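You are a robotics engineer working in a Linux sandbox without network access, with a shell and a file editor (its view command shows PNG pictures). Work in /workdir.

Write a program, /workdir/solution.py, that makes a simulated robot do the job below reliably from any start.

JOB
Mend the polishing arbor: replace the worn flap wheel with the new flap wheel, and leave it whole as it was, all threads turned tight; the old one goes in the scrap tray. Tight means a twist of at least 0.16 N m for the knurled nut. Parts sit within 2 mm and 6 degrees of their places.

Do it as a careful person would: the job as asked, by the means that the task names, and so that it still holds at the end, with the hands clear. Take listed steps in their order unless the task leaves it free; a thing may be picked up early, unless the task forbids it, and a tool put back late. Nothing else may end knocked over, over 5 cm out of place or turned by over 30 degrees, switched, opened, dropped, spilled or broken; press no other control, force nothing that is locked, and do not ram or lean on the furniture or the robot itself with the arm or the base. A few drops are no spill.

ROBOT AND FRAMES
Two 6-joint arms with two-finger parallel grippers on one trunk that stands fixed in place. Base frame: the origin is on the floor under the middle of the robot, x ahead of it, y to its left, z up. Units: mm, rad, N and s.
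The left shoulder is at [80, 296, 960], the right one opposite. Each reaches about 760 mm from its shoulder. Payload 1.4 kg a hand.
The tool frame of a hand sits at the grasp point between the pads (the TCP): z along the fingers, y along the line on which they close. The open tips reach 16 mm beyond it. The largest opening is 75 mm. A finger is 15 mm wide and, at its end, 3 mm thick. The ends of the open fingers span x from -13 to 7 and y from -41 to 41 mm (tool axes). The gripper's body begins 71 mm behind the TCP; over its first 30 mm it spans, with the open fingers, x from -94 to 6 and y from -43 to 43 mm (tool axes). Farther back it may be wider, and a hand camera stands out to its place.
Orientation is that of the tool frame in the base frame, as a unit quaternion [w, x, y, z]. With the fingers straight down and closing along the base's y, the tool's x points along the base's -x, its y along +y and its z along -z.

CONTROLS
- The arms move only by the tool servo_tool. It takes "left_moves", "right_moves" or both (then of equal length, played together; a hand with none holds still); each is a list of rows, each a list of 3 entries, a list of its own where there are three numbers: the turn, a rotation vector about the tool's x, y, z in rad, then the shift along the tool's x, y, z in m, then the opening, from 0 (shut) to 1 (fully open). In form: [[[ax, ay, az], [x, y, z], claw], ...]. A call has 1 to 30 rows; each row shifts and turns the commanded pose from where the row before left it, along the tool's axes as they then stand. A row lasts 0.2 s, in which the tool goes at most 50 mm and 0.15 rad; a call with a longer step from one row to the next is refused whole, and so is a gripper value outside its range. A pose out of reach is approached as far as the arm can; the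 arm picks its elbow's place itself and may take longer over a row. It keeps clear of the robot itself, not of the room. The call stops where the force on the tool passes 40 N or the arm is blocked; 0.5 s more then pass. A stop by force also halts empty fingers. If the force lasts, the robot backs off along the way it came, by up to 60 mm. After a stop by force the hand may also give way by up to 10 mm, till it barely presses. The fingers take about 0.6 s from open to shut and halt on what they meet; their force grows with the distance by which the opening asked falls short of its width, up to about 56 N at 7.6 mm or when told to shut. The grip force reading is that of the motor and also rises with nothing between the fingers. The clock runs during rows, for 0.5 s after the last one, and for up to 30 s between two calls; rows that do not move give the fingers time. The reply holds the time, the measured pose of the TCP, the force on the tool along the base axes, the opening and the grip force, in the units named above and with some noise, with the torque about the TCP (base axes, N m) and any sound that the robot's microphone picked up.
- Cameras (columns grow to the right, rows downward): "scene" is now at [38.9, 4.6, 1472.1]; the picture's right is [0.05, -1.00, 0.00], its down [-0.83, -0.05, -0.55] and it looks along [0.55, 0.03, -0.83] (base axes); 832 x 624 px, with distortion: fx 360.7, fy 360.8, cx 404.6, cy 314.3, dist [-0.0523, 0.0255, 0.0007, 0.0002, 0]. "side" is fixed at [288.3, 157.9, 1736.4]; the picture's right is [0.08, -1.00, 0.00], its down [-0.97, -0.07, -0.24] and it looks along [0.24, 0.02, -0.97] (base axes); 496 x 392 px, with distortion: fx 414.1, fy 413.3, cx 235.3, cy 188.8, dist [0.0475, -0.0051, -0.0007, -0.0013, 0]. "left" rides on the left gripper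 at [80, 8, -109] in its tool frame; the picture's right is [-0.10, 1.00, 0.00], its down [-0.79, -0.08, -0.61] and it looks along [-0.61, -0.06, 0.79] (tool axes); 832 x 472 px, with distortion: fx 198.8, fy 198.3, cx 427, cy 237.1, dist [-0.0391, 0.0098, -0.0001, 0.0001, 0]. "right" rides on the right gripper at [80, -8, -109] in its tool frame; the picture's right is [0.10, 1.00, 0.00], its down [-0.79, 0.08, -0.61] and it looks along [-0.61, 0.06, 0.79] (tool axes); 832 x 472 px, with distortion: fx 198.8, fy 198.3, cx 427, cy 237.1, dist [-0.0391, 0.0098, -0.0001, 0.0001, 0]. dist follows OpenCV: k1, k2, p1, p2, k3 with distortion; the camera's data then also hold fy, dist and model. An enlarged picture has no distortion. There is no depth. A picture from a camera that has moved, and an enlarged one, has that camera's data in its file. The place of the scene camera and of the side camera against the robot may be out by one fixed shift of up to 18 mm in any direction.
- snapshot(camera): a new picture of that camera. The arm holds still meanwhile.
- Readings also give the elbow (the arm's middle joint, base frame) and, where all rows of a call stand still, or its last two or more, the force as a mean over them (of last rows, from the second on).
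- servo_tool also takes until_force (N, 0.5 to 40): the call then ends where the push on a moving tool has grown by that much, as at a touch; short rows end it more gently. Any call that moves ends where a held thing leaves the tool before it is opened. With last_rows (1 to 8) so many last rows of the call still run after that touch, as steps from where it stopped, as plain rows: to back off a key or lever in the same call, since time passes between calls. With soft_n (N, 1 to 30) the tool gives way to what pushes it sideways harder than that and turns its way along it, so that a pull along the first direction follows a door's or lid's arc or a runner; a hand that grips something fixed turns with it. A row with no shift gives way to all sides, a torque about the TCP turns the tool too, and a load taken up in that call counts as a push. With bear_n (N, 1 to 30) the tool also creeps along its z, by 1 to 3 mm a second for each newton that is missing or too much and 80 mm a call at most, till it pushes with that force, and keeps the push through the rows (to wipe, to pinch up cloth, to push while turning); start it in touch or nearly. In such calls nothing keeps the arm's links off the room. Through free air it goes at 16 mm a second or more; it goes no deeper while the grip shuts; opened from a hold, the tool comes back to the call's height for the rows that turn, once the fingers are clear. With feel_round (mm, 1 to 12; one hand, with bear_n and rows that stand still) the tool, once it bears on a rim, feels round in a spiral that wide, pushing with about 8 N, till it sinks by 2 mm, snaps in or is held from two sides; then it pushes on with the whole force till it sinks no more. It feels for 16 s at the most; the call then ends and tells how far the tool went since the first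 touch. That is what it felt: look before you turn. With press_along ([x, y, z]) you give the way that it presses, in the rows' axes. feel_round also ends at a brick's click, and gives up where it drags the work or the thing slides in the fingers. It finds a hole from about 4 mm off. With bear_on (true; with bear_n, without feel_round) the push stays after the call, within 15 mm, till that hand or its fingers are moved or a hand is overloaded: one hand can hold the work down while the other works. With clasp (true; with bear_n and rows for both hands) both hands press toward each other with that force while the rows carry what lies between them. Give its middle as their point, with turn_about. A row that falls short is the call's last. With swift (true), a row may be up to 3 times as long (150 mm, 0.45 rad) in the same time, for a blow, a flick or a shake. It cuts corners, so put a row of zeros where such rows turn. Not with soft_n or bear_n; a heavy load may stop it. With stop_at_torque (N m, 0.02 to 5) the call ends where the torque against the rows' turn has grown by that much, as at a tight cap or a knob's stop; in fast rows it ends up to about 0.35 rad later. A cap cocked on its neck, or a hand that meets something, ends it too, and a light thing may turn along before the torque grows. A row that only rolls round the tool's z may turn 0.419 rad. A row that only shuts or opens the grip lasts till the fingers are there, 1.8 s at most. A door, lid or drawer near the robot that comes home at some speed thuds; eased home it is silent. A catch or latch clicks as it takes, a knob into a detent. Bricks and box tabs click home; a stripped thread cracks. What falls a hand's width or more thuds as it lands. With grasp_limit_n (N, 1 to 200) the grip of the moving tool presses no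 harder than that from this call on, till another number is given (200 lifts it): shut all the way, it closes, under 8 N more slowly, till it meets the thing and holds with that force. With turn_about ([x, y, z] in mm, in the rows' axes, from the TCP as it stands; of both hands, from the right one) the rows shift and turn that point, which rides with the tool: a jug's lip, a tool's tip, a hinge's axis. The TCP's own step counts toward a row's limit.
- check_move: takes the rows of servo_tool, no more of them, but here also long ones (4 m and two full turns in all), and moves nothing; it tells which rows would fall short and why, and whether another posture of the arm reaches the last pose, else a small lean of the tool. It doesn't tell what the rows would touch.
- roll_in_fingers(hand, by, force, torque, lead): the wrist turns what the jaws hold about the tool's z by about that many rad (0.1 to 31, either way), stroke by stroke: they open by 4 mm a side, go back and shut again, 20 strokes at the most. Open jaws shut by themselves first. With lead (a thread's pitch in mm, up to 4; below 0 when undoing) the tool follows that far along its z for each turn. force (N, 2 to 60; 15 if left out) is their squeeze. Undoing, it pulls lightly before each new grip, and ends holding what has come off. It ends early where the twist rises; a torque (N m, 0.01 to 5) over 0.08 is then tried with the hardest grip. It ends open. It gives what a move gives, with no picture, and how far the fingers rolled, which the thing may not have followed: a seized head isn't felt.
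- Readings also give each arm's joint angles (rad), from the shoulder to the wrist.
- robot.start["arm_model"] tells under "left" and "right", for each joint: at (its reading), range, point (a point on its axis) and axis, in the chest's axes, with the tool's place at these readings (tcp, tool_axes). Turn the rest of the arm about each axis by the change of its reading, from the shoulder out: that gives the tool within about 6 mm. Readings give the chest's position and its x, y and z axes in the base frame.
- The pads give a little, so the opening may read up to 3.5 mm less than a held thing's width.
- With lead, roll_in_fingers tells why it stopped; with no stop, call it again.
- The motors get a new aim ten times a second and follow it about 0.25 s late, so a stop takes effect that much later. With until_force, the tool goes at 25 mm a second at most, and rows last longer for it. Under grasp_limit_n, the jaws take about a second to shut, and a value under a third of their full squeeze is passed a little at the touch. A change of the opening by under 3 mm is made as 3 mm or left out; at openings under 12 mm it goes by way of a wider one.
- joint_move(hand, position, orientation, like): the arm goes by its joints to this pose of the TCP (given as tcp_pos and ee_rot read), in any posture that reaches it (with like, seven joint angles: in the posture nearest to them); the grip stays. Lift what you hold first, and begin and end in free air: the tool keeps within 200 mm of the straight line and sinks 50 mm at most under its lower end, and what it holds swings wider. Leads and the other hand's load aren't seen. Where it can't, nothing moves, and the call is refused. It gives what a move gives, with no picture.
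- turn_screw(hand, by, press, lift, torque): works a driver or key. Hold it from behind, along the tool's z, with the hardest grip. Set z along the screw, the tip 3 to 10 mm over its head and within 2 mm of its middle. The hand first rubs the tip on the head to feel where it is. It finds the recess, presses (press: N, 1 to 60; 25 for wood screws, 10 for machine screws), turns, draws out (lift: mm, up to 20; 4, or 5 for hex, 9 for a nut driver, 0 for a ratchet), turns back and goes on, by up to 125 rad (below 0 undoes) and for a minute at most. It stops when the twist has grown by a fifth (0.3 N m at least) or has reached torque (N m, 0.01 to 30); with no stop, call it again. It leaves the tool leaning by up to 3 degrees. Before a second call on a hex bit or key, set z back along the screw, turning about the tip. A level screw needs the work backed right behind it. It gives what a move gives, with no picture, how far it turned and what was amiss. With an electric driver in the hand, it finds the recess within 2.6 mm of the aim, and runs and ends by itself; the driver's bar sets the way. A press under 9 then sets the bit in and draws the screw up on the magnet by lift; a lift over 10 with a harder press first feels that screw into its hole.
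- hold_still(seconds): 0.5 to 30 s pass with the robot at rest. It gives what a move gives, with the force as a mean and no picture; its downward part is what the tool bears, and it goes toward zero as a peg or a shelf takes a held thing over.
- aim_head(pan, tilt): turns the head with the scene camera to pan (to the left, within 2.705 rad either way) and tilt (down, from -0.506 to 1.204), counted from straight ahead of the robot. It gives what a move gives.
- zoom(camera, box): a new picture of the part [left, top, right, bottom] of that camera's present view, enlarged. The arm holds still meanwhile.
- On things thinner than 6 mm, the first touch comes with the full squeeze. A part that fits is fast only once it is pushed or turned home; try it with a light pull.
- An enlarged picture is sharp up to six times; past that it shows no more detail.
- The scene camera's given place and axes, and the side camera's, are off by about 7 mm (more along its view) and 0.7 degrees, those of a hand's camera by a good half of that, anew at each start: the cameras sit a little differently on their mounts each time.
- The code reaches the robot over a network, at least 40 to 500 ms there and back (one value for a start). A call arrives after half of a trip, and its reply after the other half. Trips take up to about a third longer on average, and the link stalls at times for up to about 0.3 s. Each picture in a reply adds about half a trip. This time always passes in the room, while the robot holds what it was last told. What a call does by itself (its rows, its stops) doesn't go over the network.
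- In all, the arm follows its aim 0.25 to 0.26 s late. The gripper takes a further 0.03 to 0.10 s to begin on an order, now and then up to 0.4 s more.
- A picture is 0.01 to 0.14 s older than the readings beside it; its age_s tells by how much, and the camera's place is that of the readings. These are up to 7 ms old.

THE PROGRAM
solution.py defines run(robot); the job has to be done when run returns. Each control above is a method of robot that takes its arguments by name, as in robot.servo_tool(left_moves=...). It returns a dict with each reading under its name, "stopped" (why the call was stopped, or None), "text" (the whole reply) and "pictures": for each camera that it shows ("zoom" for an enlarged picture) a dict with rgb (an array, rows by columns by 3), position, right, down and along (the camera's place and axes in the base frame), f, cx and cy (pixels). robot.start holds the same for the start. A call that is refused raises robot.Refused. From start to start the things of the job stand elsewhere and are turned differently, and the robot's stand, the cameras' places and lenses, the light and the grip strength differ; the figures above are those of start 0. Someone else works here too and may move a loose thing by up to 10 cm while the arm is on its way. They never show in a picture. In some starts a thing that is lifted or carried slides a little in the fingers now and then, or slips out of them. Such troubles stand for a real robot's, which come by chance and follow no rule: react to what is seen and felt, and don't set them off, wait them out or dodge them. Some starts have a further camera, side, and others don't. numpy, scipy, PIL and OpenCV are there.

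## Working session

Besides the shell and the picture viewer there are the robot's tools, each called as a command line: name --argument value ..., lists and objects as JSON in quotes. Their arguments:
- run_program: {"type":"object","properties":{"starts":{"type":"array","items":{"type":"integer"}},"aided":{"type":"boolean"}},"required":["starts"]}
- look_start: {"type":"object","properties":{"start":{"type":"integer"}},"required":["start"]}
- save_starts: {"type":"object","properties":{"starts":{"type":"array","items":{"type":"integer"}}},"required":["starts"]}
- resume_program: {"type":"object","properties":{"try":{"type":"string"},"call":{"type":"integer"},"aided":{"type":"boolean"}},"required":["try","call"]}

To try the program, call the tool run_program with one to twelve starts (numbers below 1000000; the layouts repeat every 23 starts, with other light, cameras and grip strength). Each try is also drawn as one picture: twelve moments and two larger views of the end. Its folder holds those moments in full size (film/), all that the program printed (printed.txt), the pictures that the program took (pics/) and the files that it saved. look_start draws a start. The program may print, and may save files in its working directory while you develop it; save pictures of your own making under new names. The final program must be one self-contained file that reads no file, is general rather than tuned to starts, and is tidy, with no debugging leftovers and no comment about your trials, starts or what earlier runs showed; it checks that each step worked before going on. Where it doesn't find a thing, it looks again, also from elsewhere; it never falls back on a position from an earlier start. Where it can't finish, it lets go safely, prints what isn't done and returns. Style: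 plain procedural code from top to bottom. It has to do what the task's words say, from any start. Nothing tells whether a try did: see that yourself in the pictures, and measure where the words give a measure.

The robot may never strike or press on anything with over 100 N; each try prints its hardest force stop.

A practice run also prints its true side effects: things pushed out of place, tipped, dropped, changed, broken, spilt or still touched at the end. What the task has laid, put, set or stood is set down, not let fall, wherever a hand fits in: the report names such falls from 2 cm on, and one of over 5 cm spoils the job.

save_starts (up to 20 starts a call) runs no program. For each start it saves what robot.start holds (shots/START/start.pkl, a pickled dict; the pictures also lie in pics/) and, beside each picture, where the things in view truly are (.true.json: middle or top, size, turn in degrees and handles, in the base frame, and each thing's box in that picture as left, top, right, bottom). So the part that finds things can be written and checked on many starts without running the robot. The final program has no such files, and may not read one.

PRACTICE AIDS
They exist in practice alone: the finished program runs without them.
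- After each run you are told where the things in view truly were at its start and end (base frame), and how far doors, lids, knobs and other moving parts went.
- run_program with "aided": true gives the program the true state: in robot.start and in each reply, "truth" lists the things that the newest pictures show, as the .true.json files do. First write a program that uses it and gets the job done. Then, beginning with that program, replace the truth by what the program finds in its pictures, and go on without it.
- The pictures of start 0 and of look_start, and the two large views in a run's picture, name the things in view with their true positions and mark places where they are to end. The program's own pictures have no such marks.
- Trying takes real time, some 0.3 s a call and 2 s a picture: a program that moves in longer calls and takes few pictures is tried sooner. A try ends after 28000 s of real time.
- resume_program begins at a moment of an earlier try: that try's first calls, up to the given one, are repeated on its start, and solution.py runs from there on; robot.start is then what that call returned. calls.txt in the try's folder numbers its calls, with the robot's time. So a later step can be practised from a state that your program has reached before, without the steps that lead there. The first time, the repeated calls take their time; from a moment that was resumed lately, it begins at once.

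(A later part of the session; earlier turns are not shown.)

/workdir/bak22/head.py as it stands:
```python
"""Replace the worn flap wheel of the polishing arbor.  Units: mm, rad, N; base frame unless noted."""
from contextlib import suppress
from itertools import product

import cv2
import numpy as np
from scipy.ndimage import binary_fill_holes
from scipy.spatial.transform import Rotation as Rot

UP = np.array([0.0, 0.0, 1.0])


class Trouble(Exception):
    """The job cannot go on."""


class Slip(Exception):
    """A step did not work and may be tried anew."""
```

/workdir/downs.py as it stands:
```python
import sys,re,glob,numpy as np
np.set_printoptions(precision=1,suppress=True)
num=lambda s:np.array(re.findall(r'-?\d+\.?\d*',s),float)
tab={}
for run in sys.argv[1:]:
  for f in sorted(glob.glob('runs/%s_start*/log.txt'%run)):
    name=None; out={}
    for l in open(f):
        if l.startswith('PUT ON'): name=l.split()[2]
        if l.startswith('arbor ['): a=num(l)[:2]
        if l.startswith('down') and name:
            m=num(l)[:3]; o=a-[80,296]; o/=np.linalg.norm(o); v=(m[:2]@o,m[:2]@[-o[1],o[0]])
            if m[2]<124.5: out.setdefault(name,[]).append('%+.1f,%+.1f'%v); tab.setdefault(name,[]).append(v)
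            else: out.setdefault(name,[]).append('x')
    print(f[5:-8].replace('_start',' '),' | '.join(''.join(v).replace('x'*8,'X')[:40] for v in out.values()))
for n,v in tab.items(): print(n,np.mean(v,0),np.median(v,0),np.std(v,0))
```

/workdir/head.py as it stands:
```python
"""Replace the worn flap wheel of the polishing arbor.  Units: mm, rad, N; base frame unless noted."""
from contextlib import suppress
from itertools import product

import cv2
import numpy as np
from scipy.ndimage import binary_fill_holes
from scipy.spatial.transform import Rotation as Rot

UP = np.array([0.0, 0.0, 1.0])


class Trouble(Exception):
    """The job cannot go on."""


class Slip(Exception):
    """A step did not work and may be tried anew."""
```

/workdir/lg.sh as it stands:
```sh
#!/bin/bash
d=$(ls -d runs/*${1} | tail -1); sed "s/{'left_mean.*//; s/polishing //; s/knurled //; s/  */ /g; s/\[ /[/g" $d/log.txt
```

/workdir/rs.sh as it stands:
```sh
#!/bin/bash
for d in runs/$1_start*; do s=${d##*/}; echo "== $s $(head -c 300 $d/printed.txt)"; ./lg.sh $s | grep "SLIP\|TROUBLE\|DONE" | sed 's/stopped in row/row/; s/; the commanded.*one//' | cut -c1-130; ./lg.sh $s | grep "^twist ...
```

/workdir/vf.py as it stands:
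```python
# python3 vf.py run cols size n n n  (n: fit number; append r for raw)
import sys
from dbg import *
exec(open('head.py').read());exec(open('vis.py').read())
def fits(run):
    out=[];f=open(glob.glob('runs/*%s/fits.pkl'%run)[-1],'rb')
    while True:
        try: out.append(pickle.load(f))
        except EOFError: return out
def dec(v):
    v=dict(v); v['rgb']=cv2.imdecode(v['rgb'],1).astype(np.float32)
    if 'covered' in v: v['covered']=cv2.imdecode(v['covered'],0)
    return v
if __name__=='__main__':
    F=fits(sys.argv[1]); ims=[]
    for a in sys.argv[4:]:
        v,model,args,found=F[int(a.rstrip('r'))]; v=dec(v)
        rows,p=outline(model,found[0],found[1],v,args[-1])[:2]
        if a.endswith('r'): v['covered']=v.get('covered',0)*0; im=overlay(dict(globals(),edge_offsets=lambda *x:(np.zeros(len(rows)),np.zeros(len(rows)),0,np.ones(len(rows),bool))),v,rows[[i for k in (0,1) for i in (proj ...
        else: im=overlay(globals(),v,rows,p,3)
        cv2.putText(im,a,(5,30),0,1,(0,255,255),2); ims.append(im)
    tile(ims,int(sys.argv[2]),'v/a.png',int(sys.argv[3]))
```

run_program --starts '[208,211,212,213,214,215,216,217,218,219,220,221]'

```text
start 208: the program ran to its end; ended at 837 s after 464 calls; force stops 0; side effects: none; picture: runs/032_start208/film.png
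truly, at the start (base frame, mm): polishing arbor middle [423.0, 26.0, 804.0], turned -60.0 degrees; new flap wheel middle [448.0, 157.0, 755.0], turned -41.0 degrees; fleece wheel middle [423.0, 26.0, 832.0], turned -60.0 degrees; arbor flange middle [423.0, 26.0, 847.0], turned -60.0 degrees; knurled nut middle [423.0, 26.0, 861.0], turned -60.0 degrees; worn flap wheel middle [423.0, 26.0, 807.0], turned -60.0 degrees; scrap tray top [598.0, -124.0, 744.0], turned -45.0 degrees; leaflet middle [575.0, 290.0, 873.0], turned -41.0 degrees; scrap tray middle [598.0, -124.0, 757.0], turned -45.0 degrees
truly, at the end (base frame, mm): polishing arbor middle [422.0, 28.0, 804.0], turned -60.0 degrees; new flap wheel middle [423.0, 27.0, 807.0], turned -66.0 degrees; fleece wheel middle [423.0, 27.0, 832.0], turned -59.0 degrees; arbor flange middle [423.0, 27.0, 847.0], turned -68.0 degrees; knurled nut middle [422.0, 28.0, 861.0], turned 78.0 degrees; worn flap wheel middle [597.0, -119.0, 759.0], turned -94.0 degrees; scrap tray top [598.0, -124.0, 744.0], turned -45.0 degrees; dust mask middle [315.0, 682.0, 772.0], turned -25.0 degrees; leaflet middle [575.0, 290.0, 873.0], turned -41.0 degrees

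start 211: the program ran to its end; ended at 958 s after 444 calls; force stops 0; side effects: none; picture: runs/032_start211/film.png
truly, at the start (base frame, mm): polishing arbor middle [482.0, 94.0, 804.0], turned -124.0 degrees; new flap wheel middle [358.0, 45.0, 755.0], turned -12.0 degrees; fleece wheel middle [482.0, 94.0, 832.0], turned -124.0 degrees; arbor flange middle [482.0, 94.0, 847.0], turned -124.0 degrees; knurled nut middle [482.0, 94.0, 861.0], turned -124.0 degrees; worn flap wheel middle [482.0, 94.0, 807.0], turned -124.0 degrees; scrap tray top [435.0, -310.0, 744.0], turned -90.0 degrees; polishing compound bar middle [375.0, 380.0, 750.0], turned -79.0 degrees; scrap tray middle [435.0, -310.0, 757.0], turned -90.0 degrees
truly, at the end (base frame, mm): polishing arbor middle [483.0, 95.0, 804.0], turned -124.0 degrees; new flap wheel middle [484.0, 94.0, 807.0], turned 10.0 degrees; fleece wheel middle [484.0, 94.0, 832.0], turned -125.0 degrees; arbor flange middle [484.0, 94.0, 847.0], turned -125.0 degrees; knurled nut middle [483.0, 95.0, 861.0], turned 1.0 degrees; worn flap wheel middle [438.0, -309.0, 759.0], turned 142.0 degrees; scrap tray top [435.0, -310.0, 744.0], turned -90.0 degrees; polishing compound bar middle [375.0, 380.0, 750.0], turned -79.0 degrees; small flap wheel middle [455.0, -460.0, 750.0], turned -103.0 degrees; scrap tray middle [435.0, -310.0, 757.0], turned -90.0 degrees

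start 212: the program ran to its end; ended at 588 s after 398 calls; force stops 0; side effects: none; picture: runs/032_start212/film.png
truly, at the start (base frame, mm): polishing arbor middle [366.0, 136.0, 804.0], turned -34.0 degrees; new flap wheel middle [470.0, -4.0, 755.0], turned -124.0 degrees; fleece wheel middle [366.0, 136.0, 832.0], turned -34.0 degrees; arbor flange middle [366.0, 136.0, 847.0], turned -34.0 degrees; knurled nut middle [366.0, 136.0, 861.0], turned -34.0 degrees; worn flap wheel middle [366.0, 136.0, 807.0], turned -34.0 degrees; scrap tray top [385.0, -260.0, 744.0], turned -90.0 degrees; scrap tray middle [385.0, -260.0, 757.0], turned -90.0 degrees; polishing compound bar middle [325.0, 430.0, 750.0], turned -79.0 degrees
truly, at the end (base frame, mm): polishing arbor middle [366.0, 136.0, 804.0], turned -33.0 degrees; new flap wheel middle [470.0, -4.0, 755.0], turned -124.0 degrees; fleece wheel middle [466.0, 280.0, 750.0], turned -7.0 degrees; arbor flange middle [335.0, -16.0, 745.0], turned -54.0 degrees; knurled nut middle [357.0, 267.0, 748.0], turned 112.0 degrees; worn flap wheel middle [319.0, -51.0, 762.0], turned -102.0 degrees; scrap tray top [385.0, -260.0, 744.0], turned -90.0 degrees; polishing compound bar middle [325.0, 430.0, 750.0], turned -79.0 degrees; small flap wheel middle [405.0, -410.0, 750.0], turned -103.0 degrees; scrap tray middle [385.0, -260.0, 757.0], turned -90.0 degrees
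Stopped: the worn wheel lies on its side out of reach. Not done: worn wheel to the tray, new wheel to the arbor, fleece wheel to the arbor, flange to the arbor, nut to the arbor.

start 213: the program ran to its end; ended at 1070 s after 482 calls; force stops 0; side effects: none; picture: runs/032_start213/film.png
truly, at the start (base frame, mm): polishing arbor middle [516.0, 34.0, 804.0], turned -77.0 degrees; new flap wheel middle [471.0, 253.0, 755.0], turned 8.0 degrees; fleece wheel middle [516.0, 34.0, 832.0], turned -77.0 degrees; arbor flange middle [516.0, 34.0, 847.0], turned -77.0 degrees; knurled nut middle [516.0, 34.0, 861.0], turned -77.0 degrees; worn flap wheel middle [516.0, 34.0, 807.0], turned -77.0 degrees; scrap tray top [485.0, -310.0, 744.0], turned -90.0 degrees; polishing compound bar middle [425.0, 380.0, 750.0], turned -79.0 degrees; scrap tray middle [485.0, -310.0, 757.0], turned -90.0 degrees
truly, at the end (base frame, mm): polishing arbor middle [517.0, 33.0, 804.0], turned -77.0 degrees; new flap wheel middle [517.0, 33.0, 807.0], turned -16.0 degrees; fleece wheel middle [517.0, 33.0, 832.0], turned -77.0 degrees; arbor flange middle [517.0, 33.0, 847.0], turned -77.0 degrees; knurled nut middle [517.0, 33.0, 861.0], turned 137.0 degrees; worn flap wheel middle [491.0, -305.0, 759.0], turned -143.0 degrees; scrap tray top [485.0, -310.0, 744.0], turned -90.0 degrees; polishing compound bar middle [425.0, 380.0, 750.0], turned -79.0 degrees; small flap wheel middle [505.0, -460.0, 750.0], turned -103.0 degrees; scrap tray middle [485.0, -310.0, 757.0], turned -90.0 degrees

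start 214: the program ran to its end; ended at 343 s after 177 calls; force stops 0; side effects: none; picture: runs/032_start214/film.png
truly, at the start (base frame, mm): polishing arbor middle [482.0, 87.0, 804.0], turned -116.0 degrees; new flap wheel middle [555.0, 340.0, 755.0], turned -3.0 degrees; fleece wheel middle [482.0, 87.0, 832.0], turned -116.0 degrees; arbor flange middle [482.0, 87.0, 847.0], turned -116.0 degrees; knurled nut middle [482.0, 87.0, 861.0], turned -116.0 degrees; worn flap wheel middle [482.0, 87.0, 807.0], turned -116.0 degrees; scrap tray top [485.0, -160.0, 744.0], turned -90.0 degrees; scrap tray middle [485.0, -160.0, 757.0], turned -90.0 degrees; polishing compound bar middle [425.0, 530.0, 750.0], turned -79.0 degrees; small flap wheel middle [505.0, -310.0, 750.0], turned -103.0 degrees
truly, at the end (base frame, mm): polishing arbor middle [482.0, 87.0, 804.0], turned -114.0 degrees; new flap wheel middle [555.0, 340.0, 755.0], turned -3.0 degrees; fleece wheel middle [482.0, 87.0, 832.0], turned -114.0 degrees; arbor flange middle [482.0, 87.0, 847.0], turned -114.0 degrees; knurled nut middle [479.0, 89.0, 870.0], turned 17.0 degrees; worn flap wheel middle [482.0, 87.0, 807.0], turned -114.0 degrees; scrap tray top [485.0, -160.0, 744.0], turned -90.0 degrees; polishing compound bar middle [425.0, 530.0, 750.0], turned -79.0 degrees; small flap wheel middle [505.0, -310.0, 750.0], turned -103.0 degrees
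Stopped: the nut lies on its side out of reach. Not done: nut to the table, flange to the table, fleece wheel to the table, worn wheel to the tray, new wheel to the arbor, fleece wheel to the arbor, flange to the arbor, nut to the arbor.

start 215: the program ran to its end; ended at 1092 s after 568 calls; force stops 0; side effects: none; picture: runs/032_start215/film.png
truly, at the start (base frame, mm): polishing arbor middle [502.0, 41.0, 804.0], turned -125.0 degrees; new flap wheel middle [524.0, 261.0, 755.0], turned -166.0 degrees; fleece wheel middle [502.0, 41.0, 832.0], turned -125.0 degrees; arbor flange middle [502.0, 41.0, 847.0], turned -125.0 degrees; knurled nut middle [502.0, 41.0, 861.0], turned -125.0 degrees; worn flap wheel middle [502.0, 41.0, 807.0], turned -125.0 degrees; scrap tray top [535.0, -210.0, 744.0], turned -90.0 degrees; scrap tray middle [535.0, -210.0, 757.0], turned -90.0 degrees; polishing compound bar middle [475.0, 480.0, 750.0], turned -79.0 degrees
truly, at the end (base frame, mm): polishing arbor middle [504.0, 41.0, 804.0], turned -127.0 degrees; new flap wheel middle [504.0, 41.0, 807.0], turned 176.0 degrees; fleece wheel middle [504.0, 41.0, 832.0], turned -129.0 degrees; arbor flange middle [504.0, 41.0, 847.0], turned -126.0 degrees; knurled nut middle [504.0, 41.0, 861.0], turned -51.0 degrees; worn flap wheel middle [539.0, -211.0, 759.0], turned -159.0 degrees; scrap tray top [535.0, -210.0, 744.0], turned -90.0 degrees; polishing compound bar middle [475.0, 480.0, 750.0], turned -79.0 degrees

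start 216: the program ran to its end; ended at 1133 s after 483 calls; force stops 0; side effects: none; picture: runs/032_start216/film.png
truly, at the start (base frame, mm): polishing arbor middle [524.0, 196.0, 804.0], turned -78.0 degrees; new flap wheel middle [663.0, 216.0, 755.0], turned -91.0 degrees; fleece wheel middle [524.0, 196.0, 832.0], turned -78.0 degrees; arbor flange middle [524.0, 196.0, 847.0], turned -78.0 degrees; knurled nut middle [524.0, 196.0, 861.0], turned -78.0 degrees; worn flap wheel middle [524.0, 196.0, 807.0], turned -78.0 degrees; scrap tray top [585.0, -160.0, 744.0], turned -90.0 degrees; scrap tray middle [585.0, -160.0, 757.0], turned -90.0 degrees; polishing compound bar middle [525.0, 530.0, 750.0], turned -79.0 degrees
truly, at the end (base frame, mm): polishing arbor middle [524.0, 197.0, 804.0], turned -80.0 degrees; new flap wheel middle [525.0, 197.0, 807.0], turned -82.0 degrees; fleece wheel middle [524.0, 197.0, 832.0], turned -80.0 degrees; arbor flange middle [524.0, 197.0, 847.0], turned -80.0 degrees; knurled nut middle [524.0, 197.0, 861.0], turned 47.0 degrees; worn flap wheel middle [593.0, -160.0, 759.0], turned -105.0 degrees; scrap tray top [585.0, -160.0, 744.0], turned -90.0 degrees; polishing compound bar middle [525.0, 530.0, 750.0], turned -79.0 degrees

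start 217: the program ran to its end; ended at 952 s after 488 calls; force stops 0; side effects: none; picture: runs/032_start217/film.png
truly, at the start (base frame, mm): polishing arbor middle [462.0, 48.0, 804.0], turned 172.0 degrees; new flap wheel middle [598.0, 79.0, 755.0], turned 179.0 degrees; fleece wheel middle [462.0, 48.0, 832.0], turned 172.0 degrees; arbor flange middle [462.0, 48.0, 847.0], turned 172.0 degrees; knurled nut middle [462.0, 48.0, 861.0], turned 172.0 degrees; worn flap wheel middle [462.0, 48.0, 807.0], turned 172.0 degrees; scrap tray top [300.0, -244.0, 744.0], turned -135.0 degrees; scrap tray middle [300.0, -244.0, 757.0], turned -135.0 degrees; small flap wheel middle [209.0, -364.0, 750.0], turned -148.0 degrees; leaflet middle [685.0, -178.0, 873.0], turned -131.0 degrees
truly, at the end (base frame, mm): polishing arbor middle [462.0, 49.0, 804.0], turned 171.0 degrees; new flap wheel middle [462.0, 49.0, 807.0], turned 158.0 degrees; fleece wheel middle [462.0, 48.0, 832.0], turned 172.0 degrees; arbor flange middle [462.0, 49.0, 847.0], turned 172.0 degrees; knurled nut middle [462.0, 49.0, 861.0], turned -58.0 degrees; worn flap wheel middle [303.0, -247.0, 759.0], turned 53.0 degrees; scrap tray top [301.0, -244.0, 744.0], turned -135.0 degrees; small flap wheel middle [209.0, -364.0, 750.0], turned -148.0 degrees; scrap tray middle [301.0, -244.0, 757.0], turned -135.0 degrees

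start 218: the program ran to its end; ended at 847 s after 436 calls; force stops 0; side effects: none; picture: runs/032_start218/film.png
truly, at the start (base frame, mm): polishing arbor middle [392.0, 124.0, 804.0], turned -127.0 degrees; new flap wheel middle [429.0, 236.0, 755.0], turned 165.0 degrees; fleece wheel middle [392.0, 124.0, 832.0], turned -127.0 degrees; arbor flange middle [392.0, 124.0, 847.0], turned -127.0 degrees; knurled nut middle [392.0, 124.0, 861.0], turned -127.0 degrees; worn flap wheel middle [392.0, 124.0, 807.0], turned -127.0 degrees; scrap tray top [435.0, -260.0, 744.0], turned -90.0 degrees; polishing compound bar middle [375.0, 430.0, 750.0], turned -79.0 degrees; scrap tray middle [435.0, -260.0, 757.0], turned -90.0 degrees
truly, at the end (base frame, mm): polishing arbor middle [387.0, 129.0, 804.0], turned -132.0 degrees; new flap wheel middle [388.0, 129.0, 807.0], turned 139.0 degrees; fleece wheel middle [388.0, 129.0, 832.0], turned -124.0 degrees; arbor flange middle [388.0, 129.0, 847.0], turned -122.0 degrees; knurled nut middle [387.0, 129.0, 861.0], turned 120.0 degrees; worn flap wheel middle [439.0, -261.0, 759.0], turned 84.0 degrees; scrap tray top [435.0, -260.0, 744.0], turned -90.0 degrees; polishing compound bar middle [375.0, 430.0, 750.0], turned -79.0 degrees; small flap wheel middle [455.0, -410.0, 750.0], turned -103.0 degrees; scrap tray middle [435.0, -260.0, 757.0], turned -90.0 degrees

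start 219: the program ran to its end; ended at 935 s after 407 calls; force stops 0; side effects: none; picture: runs/032_start219/film.png
truly, at the start (base frame, mm): polishing arbor middle [396.0, 162.0, 804.0], turned -10.0 degrees; new flap wheel middle [346.0, 277.0, 755.0], turned -52.0 degrees; fleece wheel middle [396.0, 162.0, 832.0], turned -10.0 degrees; arbor flange middle [396.0, 162.0, 847.0], turned -10.0 degrees; knurled nut middle [396.0, 162.0, 861.0], turned -10.0 degrees; worn flap wheel middle [396.0, 162.0, 807.0], turned -10.0 degrees; scrap tray top [512.0, -10.0, 744.0], turned -59.0 degrees; polishing compound bar middle [375.0, 430.0, 750.0], turned -79.0 degrees; scrap tray middle [512.0, -10.0, 757.0], turned -59.0 degrees
truly, at the end (base frame, mm): polishing arbor middle [396.0, 162.0, 804.0], turned -11.0 degrees; new flap wheel middle [397.0, 162.0, 807.0], turned -78.0 degrees; fleece wheel middle [397.0, 162.0, 832.0], turned -12.0 degrees; arbor flange middle [397.0, 162.0, 847.0], turned -12.0 degrees; knurled nut middle [396.0, 162.0, 861.0], turned 103.0 degrees; worn flap wheel middle [517.0, -11.0, 759.0], turned 2.0 degrees; scrap tray top [512.0, -10.0, 744.0], turned -59.0 degrees; polishing compound bar middle [375.0, 430.0, 750.0], turned -79.0 degrees; small flap wheel middle [455.0, -410.0, 750.0], turned -103.0 degrees

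start 220: the program ran to its end; ended at 834 s after 444 calls; force stops 0; side effects: none; picture: runs/032_start220/film.png
truly, at the start (base frame, mm): polishing arbor middle [447.0, 213.0, 804.0], turned -68.0 degrees; new flap wheel middle [618.0, 301.0, 755.0], turned -27.0 degrees; fleece wheel middle [447.0, 213.0, 832.0], turned -68.0 degrees; arbor flange middle [447.0, 213.0, 847.0], turned -68.0 degrees; knurled nut middle [447.0, 213.0, 861.0], turned -68.0 degrees; worn flap wheel middle [447.0, 213.0, 807.0], turned -68.0 degrees; scrap tray top [535.0, -210.0, 744.0], turned -90.0 degrees; polishing compound bar middle [475.0, 480.0, 750.0], turned -79.0 degrees; scrap tray middle [535.0, -210.0, 757.0], turned -90.0 degrees
truly, at the end (base frame, mm): polishing arbor middle [448.0, 213.0, 804.0], turned -69.0 degrees; new flap wheel middle [448.0, 213.0, 807.0], turned -45.0 degrees; fleece wheel middle [448.0, 213.0, 832.0], turned -69.0 degrees; arbor flange middle [448.0, 213.0, 847.0], turned -69.0 degrees; knurled nut middle [448.0, 213.0, 861.0], turned 54.0 degrees; worn flap wheel middle [546.0, -215.0, 759.0], turned -109.0 degrees; scrap tray top [535.0, -210.0, 744.0], turned -90.0 degrees; polishing compound bar middle [475.0, 480.0, 750.0], turned -79.0 degrees; small flap wheel middle [555.0, -360.0, 750.0], turned -103.0 degrees

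start 221: the program ran to its end; ended at 903 s after 462 calls; force stops 0; side effects: none; picture: runs/032_start221/film.png
truly, at the start (base frame, mm): polishing arbor middle [372.0, 152.0, 804.0], turned -73.0 degrees; new flap wheel middle [556.0, 476.0, 755.0], turned -12.0 degrees; fleece wheel middle [372.0, 152.0, 832.0], turned -73.0 degrees; arbor flange middle [372.0, 152.0, 847.0], turned -73.0 degrees; knurled nut middle [372.0, 152.0, 861.0], turned -73.0 degrees; worn flap wheel middle [372.0, 152.0, 807.0], turned -73.0 degrees; scrap tray top [435.0, -160.0, 744.0], turned -90.0 degrees; scrap tray middle [435.0, -160.0, 757.0], turned -90.0 degrees; polishing compound bar middle [375.0, 530.0, 750.0], turned -79.0 degrees; small flap wheel middle [455.0, -310.0, 750.0], turned -103.0 degrees
truly, at the end (base frame, mm): polishing arbor middle [372.0, 152.0, 804.0], turned -74.0 degrees; new flap wheel middle [373.0, 152.0, 807.0], turned -56.0 degrees; fleece wheel middle [373.0, 152.0, 832.0], turned -71.0 degrees; arbor flange middle [373.0, 152.0, 847.0], turned -74.0 degrees; knurled nut middle [372.0, 152.0, 861.0], turned 43.0 degrees; worn flap wheel middle [443.0, -160.0, 759.0], turned -101.0 degrees; scrap tray top [435.0, -160.0, 744.0], turned -90.0 degrees; polishing compound bar middle [375.0, 530.0, 750.0], turned -79.0 degrees; small flap wheel middle [455.0, -310.0, 750.0], turned -103.0 degrees
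```

```bash
cd /workdir; ./rs.sh 032; python3 downs.py 032
```

```text
== 032_start208 
DONE t 833.6
0.03 0.09 0.22 0.21 0.3 0.25 dragged 0.373
== 032_start211 
DONE t 950.5
0.03 0.08 0.17 0.23 0.2 0.36 dragged 0.437
== 032_start212 Stopped: the worn wheel lies on its side out of reach. Not done: worn wheel to the tray, new wheel to the arbor, fleece wheel to the arbor, flange to the arbor, nut to the arbor.
SLIP worn wheel row 8 (right hand): the held thing left the tool t 406.2
SLIP worn wheel the worn wheel does not lie as it seemed t 497.7
TROUBLE the worn wheel lies on its side out of reach t 577.9
dragged 
== 032_start213 
DONE t 1062.2
0.04 -0.03 0.13 0.22 0.3 0.28 dragged 0.231
== 032_start214 Stopped: the nut lies on its side out of reach. Not done: nut to the table, flange to the table, fleece wheel to the table, worn wheel to the tray, new wheel to the arbor, fleece wheel to the arbor, flange to the arbor, nut to the arbor.
SLIP nut row 3 (left hand): the held thing left the tool t 278.2
TROUBLE the nut lies on its side out of reach t 331.3
dragged 
== 032_start215 
SLIP flange row 11 (left hand): the held thing left the tool t 356.5
SLIP new wheel row 5 (left hand): the held thing left the tool t 518.5
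SLIP nut row 5 (left hand): the held thing left the tool t 719.8
DONE t 1086.8
0.02 0.03 0.14 0.31 0.28 0.24 dragged 0.209
== 032_start216 
DONE t 1123.8
0.23 0.25 0.24 0.23 0.23 0.36 dragged 0.652
== 032_start217 
SLIP new wheel a thing is not where it was t 436.4
DONE t 947.7
0.0 0.05 0.17 0.26 0.31 0.28 dragged 0.443
== 032_start218 
DONE t 842.3
0.13 0.2 0.17 0.26 0.28 0.22 dragged 0.385
== 032_start219 
DONE t 926.5
0.04 0.05 0.15 0.26 0.3 0.29 dragged 0.454
== 032_start220 
DONE t 829.4
0.13 0.23 0.23 0.22 0.25 0.3 dragged 0.352
== 032_start221 
SLIP nut a thing is not where it was t 581.7
DONE t 897.0
0.02 0.03 0.2 0.21 0.24 0.31 dragged 0.454
032 208 +0.9,+0.6 | -0.3,+0.1 | -0.4,+0.0 | xx-0.5,-0.0
032 211 +0.2,-0.1 | +1.0,+0.1 | -0.3,-0.2 | +0.4,-0.2
032 212 
032 213 +0.8,-0.3 | +0.9,-0.1 | +1.5,+0.1 | +0.6,+0.0
032 214 
032 215 -0.0,-0.1 | +0.6,-0.0 | +0.3,+0.1 | +0.4,+0.0
032 216 xx-0.2,-0.2 | +0.5,+0.1 | +0.2,-0.1 | -0.1,-0.4
032 217 +0.2,+0.1 | +0.8,-0.0 | +0.2,+0.4 | xx-0.5,+0.0
032 218 +0.1,+0.1 | +0.8,+0.1 | +0.1,-0.6 | -0.1,-0.4
032 219 +0.4,-0.5 | +1.0,-0.2 | +0.7,+0.2 | +0.2,+0.4
032 220 +0.4,+0.6 | +1.2,+0.3 | +0.7,-0.6 | -0.2,-0.3
032 221 +0.2,-0.5 | +0.7,-0.0 | -0.2,-0.2 | +0.0,+0.3
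new [ 0.3 -0. ] [ 0.2 -0.1] [0.3 0.4]
fleece [0.7 0. ] [0.8 0. ] [0.4 0.1]
flange [ 0.3 -0.1] [ 0.2 -0. ] [0.5 0.3]
nut [ 0.  -0.1] [-0. -0.] [0.4 0.3]
```

```bash
cd /workdir && ./lg.sh 032_start214 | grep -v '^ \. \|fit#\|left \[' | tail -60 | cut -c1-170
```

```text
candidate [459. -193.5 740. ] 0.175
spot [459. -193.5 740. ] -> [442.72 -190.68 752.37] 0.052 0.144
candidate [513. -198. 740.] 0.174
spot [513. -198. 740.] -> [508.29 -195.48 759.53] 0.07 0.173
candidate [517.5 -139.5 740. ] 0.174
spot [517.5 -139.5 740. ] -> [510.12 -139.13 757.79] 0.078 0.177
on arbor? nut 0.249
candidate [744. 4. 740.] 0.409
spot [744. 4. 740.] -> [721.39 2.29 755.4 ] 0.368 0.249
candidate [588. 124. 740.] 0.406
spot [588. 124. 740.] -> [569.42 115.77 751.88] 0.198 0.262
candidate [604. 336. 740.] 0.327
spot [604. 336. 740.] -> [589.64 336.66 749.54] 0.069 0.164
candidate [588. 88. 740.] 0.324
spot [588. 88. 740.] -> [572.14 92.93 752.3 ] 0.093 0.249
candidate [463.5 -144. 740. ] 0.178
spot [463.5 -144. 740. ] -> [472.14 -145.67 721.86] 0.0 0.176
candidate [463.5 -207. 740. ] 0.176
spot [463.5 -207. 740. ] -> [462.06 -216.47 741.7 ] 0.052 0.158
candidate [490.5 -130.5 740. ] 0.174
spot [490.5 -130.5 740. ] -> [475.73 -126.22 754.02] 0.0 0.174
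candidate [517.5 -207. 740. ] 0.174
spot [517.5 -207. 740. ] -> [533.15 -221.63 728.43] 0.14 0.15
on arbor? nut 0.256
candidate [644. -88. 740.] 0.37
spot [644. -88. 740.] -> [652.28 -92.48 721.21] 0.379 0.181
candidate [616. 368. 740.] 0.276
spot [616. 368. 740.] -> [630.71 356.74 729.72] 0.188 0.116
candidate [628. -44. 740.] 0.262
spot [628. -44. 740.] -> [614.27 -36.34 748.2 ] 0.356 0.306
candidate [588. 380. 740.] 0.241
spot [588. 380. 740.] -> [576.58 375.31 748.12] 0.295 0.191
candidate [463.5 -184.5 740. ] 0.171
spot [463.5 -184.5 740. ] -> [474.25 -210.18 736.88] 0.236 0.135
candidate [463.5 -94.5 740. ] 0.17
spot [463.5 -94.5 740. ] -> [455.36 -88.29 741.48] 0.136 0.139
candidate [544.5 -94.5 740. ] 0.167
spot [544.5 -94.5 740. ] -> [530.99 -92.88 756.64] 0.134 0.133
candidate [513. -90. 740.] 0.165
spot [513. -90. 740.] -> [517.37 -98.26 734.95] 0.191 0.158
on arbor? nut 0.0
candidate [676. 320. 740.] 0.494
spot [676. 320. 740.] -> [687.64 334.09 730.55] 0.519 0.285
candidate [704. 344. 740.] 0.412
spot [704. 344. 740.] -> [691.17 324.66 745.27] 0.426 0.376
candidate [604. 348. 740.] 0.358
spot [604. 348. 740.] -> [619.16 353.22 735.81] 0.577 0.053
candidate [700. 376. 740.] 0.228
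spot [700. 376. 740.] -> [710.57 383.87 725.67] 0.333 0.295
candidate [499.5 -153. 740. ] 0.176
spot [499.5 -153. 740. ] -> [513.49 -133.61 735.05] 0.218 0.165
candidate [490.5 -117. 740. ] 0.154
spot [490.5 -117. 740. ] -> [501.16 -113.41 723.67] 0.236 0.149
on arbor? nut 0.156
candidate [492. -308. 740.] 0.466
spot tipped [492. -308. 740.] -> [514.69 -320.18 723.88] [-0.82 0.57 -0. ] 0.491 0.252
candidate [572. 112. 740.] 0.407
spot tipped [572. 112. 740.] -> [583.75 109.41 717.76] [-0.97 -0.24 0. ] 0.744 0.344
SURVEY [480.49 85.87 740. ] [486. -162. 740. 156.] {'new wheel': array([556.76, 341.57, 740. ]), 'nut': array([567.73, 106.21, 740. ])} {'nut': array([-0.97, -0.24, 0. ])
TROUBLE the nut lies on its side out of reach t 331.3
```

```bash
cd /workdir && ./lg.sh 032_start214 | grep -n "TAKE nut" ; ./lg.sh 032_start214 | awk '/TAKE nut/{p=1} p' | grep -v '^candidate\|^spot' | head -50 | cut -c1-200; ls runs/032_start214/pics | tail -80 | head -30; ls runs/032_start214/film
```

```text
211:TAKE nut t 253.2
TAKE nut t 253.2
 . 258.8 l [229.3 468.4 1042.7] lag [0. -0.1 0. ] [-0. 0.1 0. ] w 74.9 F [0.3 -0.2 0. ] M [0.01 0.01 0.01] 
 . 263.2 l [452.1 100.9 917.5] lag [-1.2 3.8 0.5] [0.3 0.2 1.2] w 74.9 F [-4.2 2.9 -1.3] M [0.03 -0.01 0.01] 
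sight [-3. -3. 0.] 0.384
 fit#73 [477.4 83.09 740. ] -> [478.98 84.17 742.95] [0.17 -0.08] 0.793
 fit#74 [478.98 84.17 742.95] -> [478.98 84.17 742.95] [0.17 -0.08] 0.793
arbor [479.5 83.93 743.06] skew [2.71 0.09 -0. ]
 fit#75 [479.5 83.93 865.75] -> [479.76 84.16 865.75] [0. -0.] 0.939
nut rise 9.764 off [0.26 0.23 -0.07] 0.939
 . 266.2 l [473.7 87.5 896.5] lag [1.1 3.1 3.3] [0.2 -0.3 0.8] w 74.9 F [-1. 1.8 -0.1] M [0.02 0.04 0.04] 
 fit#76 [479.5 83.93 743.06] -> [479.57 83.52 743.47] [-0.12 -0.01] 0.757
 fit#77 [479.57 83.52 743.47] -> [479.57 83.52 743.47] [-0.12 -0.01] 0.757
arbor [479.24 83.48 743.46] skew [2.7 0.21 -0.01]
 fit#78 [479.24 83.48 866.22] -> [478.54 84.34 866.83] [0. -0.] 0.905
nut rise 9.662 off [-0.7 0.86 0.71] 0.905
 left [2.12 -2.28 -11.09] [-0.49 -0.76 -0.15] sag [0. 0. 0.]
 . 270.4 l [477.1 85.7 886.5] lag [1.3 0.5 1.1] [-0. -0.2 0.2] w 74.9 F [1.6 0.5 0.5] M [0.01 0.05 0. ] 
 left [-1.28 -0.48 -1.09] [0. 0.21 -0.19] sag [0.9 0.34 0.76]
 . 273.4 l [475.4 84.6 884. ] lag [0.5 -0.3 -0.6] [0. -0.1 0.2] w 74.9 F [-3. 1.7 -0.5] M [-0.05 -0.02 0. ] 
 left [0.42 0.62 1.41] [-0.03 0.1 -0.18] sag [0.6 -0.1 -0.22]
 . 274.8 l [476.4 85.7 884.2] lag [1.5 0.8 -0.4] [0.1 -0.3 0.2] w 29.0 F [-2. 0.6 -0.5] M [-0.01 -0.04 0.04] 
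 fit#79 [479.59 84.18 865.36] -> [479.58 84.43 866.75] [-0.44 -0.51] 0.949
 fit#80 [479.58 84.43 866.75] -> [479.57 84.44 866.76] [-0.46 -0.54] 0.949
held nut [4.43 0.24 17.2 ] [-0.43 -0.01 -0.9 ] 0.949
 . 276.7 l [476.3 87.3 888.9] lag [-1.7 2.6 -14.1] [0.7 1.3 0.3] w 29.0 F [0. 0.4 -3.9] M [-0.02 -0.09 0.05] 
 . 278.2 l [475. 85.4 901.1] lag [-1.5 3. -12. ] [0.9 1.4 0.5] w 0.0 F [-0.2 0. -2.1] M [0.04 -0.02 0.02] stopped in row 3 (left hand): the held thing left the tool; the commanded pose is now the meas
SLIP nut stopped in row 3 (left hand): the held thing left the tool; the commanded pose is now the measured one t 278.2
 . 279.6 l [475.5 85.9 900.7] lag [0.5 0.5 -0.4] [0.1 -0.1 0.1] w 74.9 F [0.2 -0.8 -0.2] M [0.01 0. -0.01] 
 . 280.8 l [475.9 85.9 951.4] lag [-0.5 0.4 -10.2] [0.5 1. -0.1] w 74.9 F [-0.9 1. -2.8] M [-0.01 -0.05 -0.03] 
 . 284.0 l [232. 471. 1038.9] lag [1.4 -0.3 -1. ] [0.3 0. 0.2] w 74.9 F [-0.7 -3.5 -4.3] M [0.06 -0.03 0.04] 
 . 284.9 l [232. 471. 1038.9] lag [0. 0. 0.] [0.1 -0.1 0. ] w 74.9 F [1.2 0.2 0.8] M [0. 0.02 -0.02] 
 fit#81 [480. 84. 740.] -> [477.55 85.3 744.89] [-0. -0.] 0.53
tray [496. -176. 740. 0.] -> [486. -162. 740. 156.] 0.83 1.0
 fit#82 [556. 340. 740.] -> [550.73 337.59 748.54] [-0. -0.] 0.981
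 fit#83 [584. 380. 740.] -> [589.42 380.13 719.73] [-0. 0.] 0.262
 fit#84 [740. 4. 740.] -> [718.67 1.7 755.81] [-0. 0.] 0.421
 fit#85 [592. 112. 740.] -> [602.14 116.36 722.62] [0. -0.] 0.08
 fit#86 [604. 340. 740.] -> [581.71 336.61 748.27] [-0. -0.] 0.239
 fit#87 [463.5 -207. 740. ] -> [451.39 -209.41 755.9 ] [-0. -0.] 0.095
 fit#88 [463.5 -139.5 740. ] -> [458.72 -137.71 736.83] [-0. -0.] 0.0
 fit#89 [522. -198. 740.] -> [512.66 -197.62 756.94] [0. -0.] 0.078
 fit#90 [513. -153. 740.] -> [509.25 -153.64 760.45] [0. 0.] 0.06
 fit#91 [480.49 85.87 740. ] -> [477.88 85.4 744.42] [-0. -0.] 0.537
on arbor? nut 0.246
 fit#92 [588. 112. 740.] -> [569.33 101.97 752.12] [-0. -0.] 0.226
 fit#93 [740. 4. 740.] -> [716.67 1.36 756.03] [-0. 0.] 0.386
 fit#94 [604. 360. 740.] -> [576.47 350.9 743.56] [0. -0.] 0.0
 fit#95 [576. 384. 740.] -> [557.67 358.52 743.87] [0. -0.] 0.85
 fit#96 [463.5 -135. 740. ] -> [468. -138.96 719.53] [-0. -0.] 0.0
 fit#97 [459. -193.5 740. ] -> [442.72 -190.68 752.37] [-0. 0.] 0.052
155_zoom.json
155_zoom.png
156_zoom.json
156_zoom.png
157_zoom.json
157_zoom.png
158_zoom.json
158_zoom.png
159_zoom.json
159_zoom.png
160_zoom.json
160_zoom.png
161_zoom.json
161_zoom.png
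162_zoom.json
162_zoom.png
163_zoom.json
163_zoom.png
165_scene.json
165_scene.png
166_zoom.json
166_zoom.png
167_zoom.json
167_zoom.png
168_zoom.json
168_zoom.png
169_zoom.json
169_zoom.png
170_zoom.json
170_zoom.png
00_0s.png
01_22s.png
02_44s.png
03_66s.png
04_83s.png
05_105s.png
06_138s.png
07_182s.png
08_215s.png
09_270s.png
10_296s.png
11_343s.png
```

View /workdir/runs/032_start214/film.png

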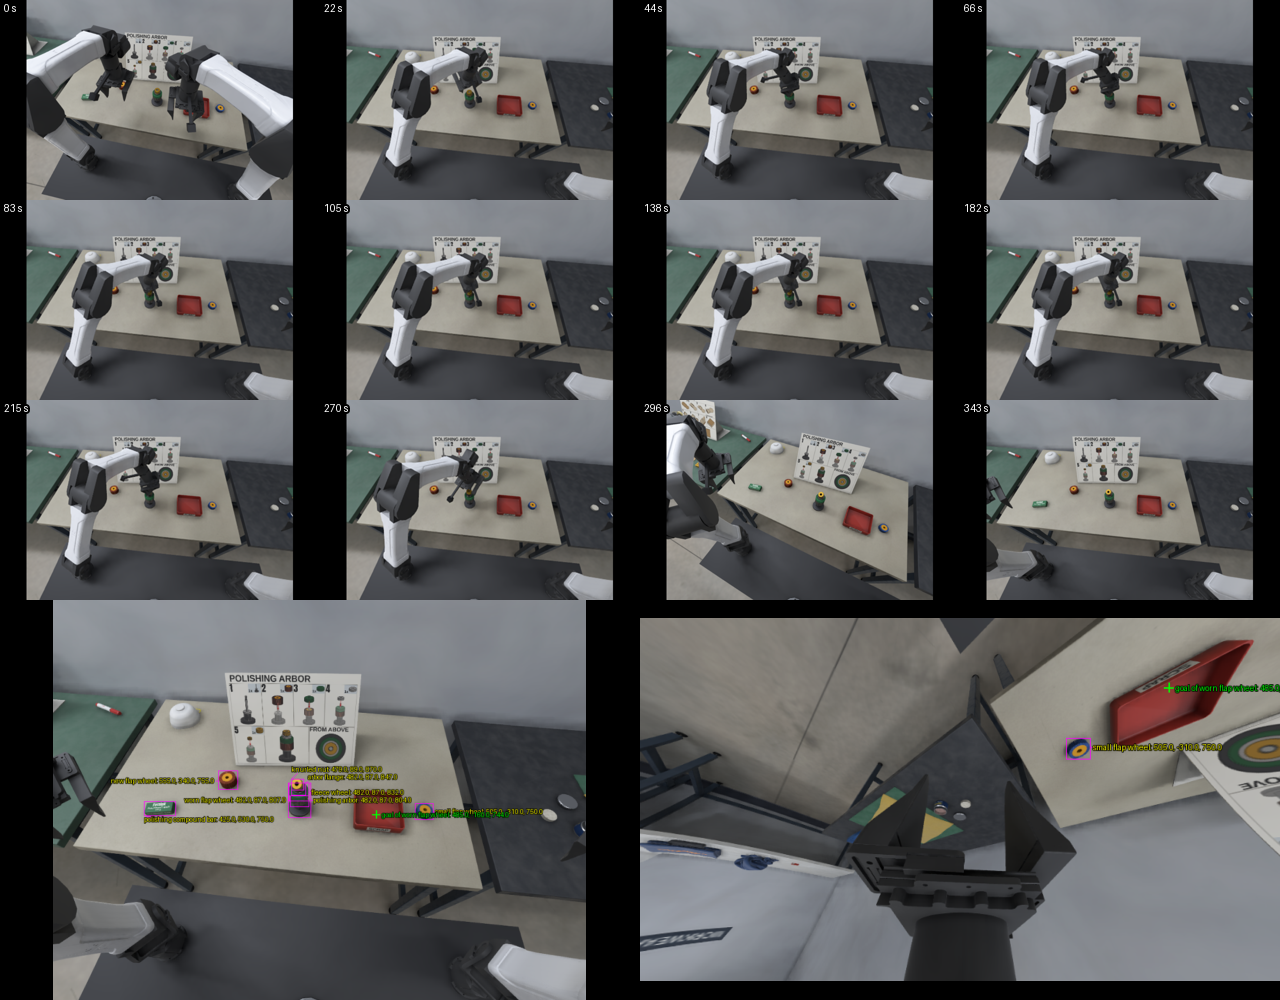

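```bash
cd /workdir && python3 vf.py 032_start214 4 420 79r 81r 91 91r; grep -n "left the tool" -B3 -A3 runs/032_start214/calls.txt | cut -c1-200 | head
```

```text
(no output)
```

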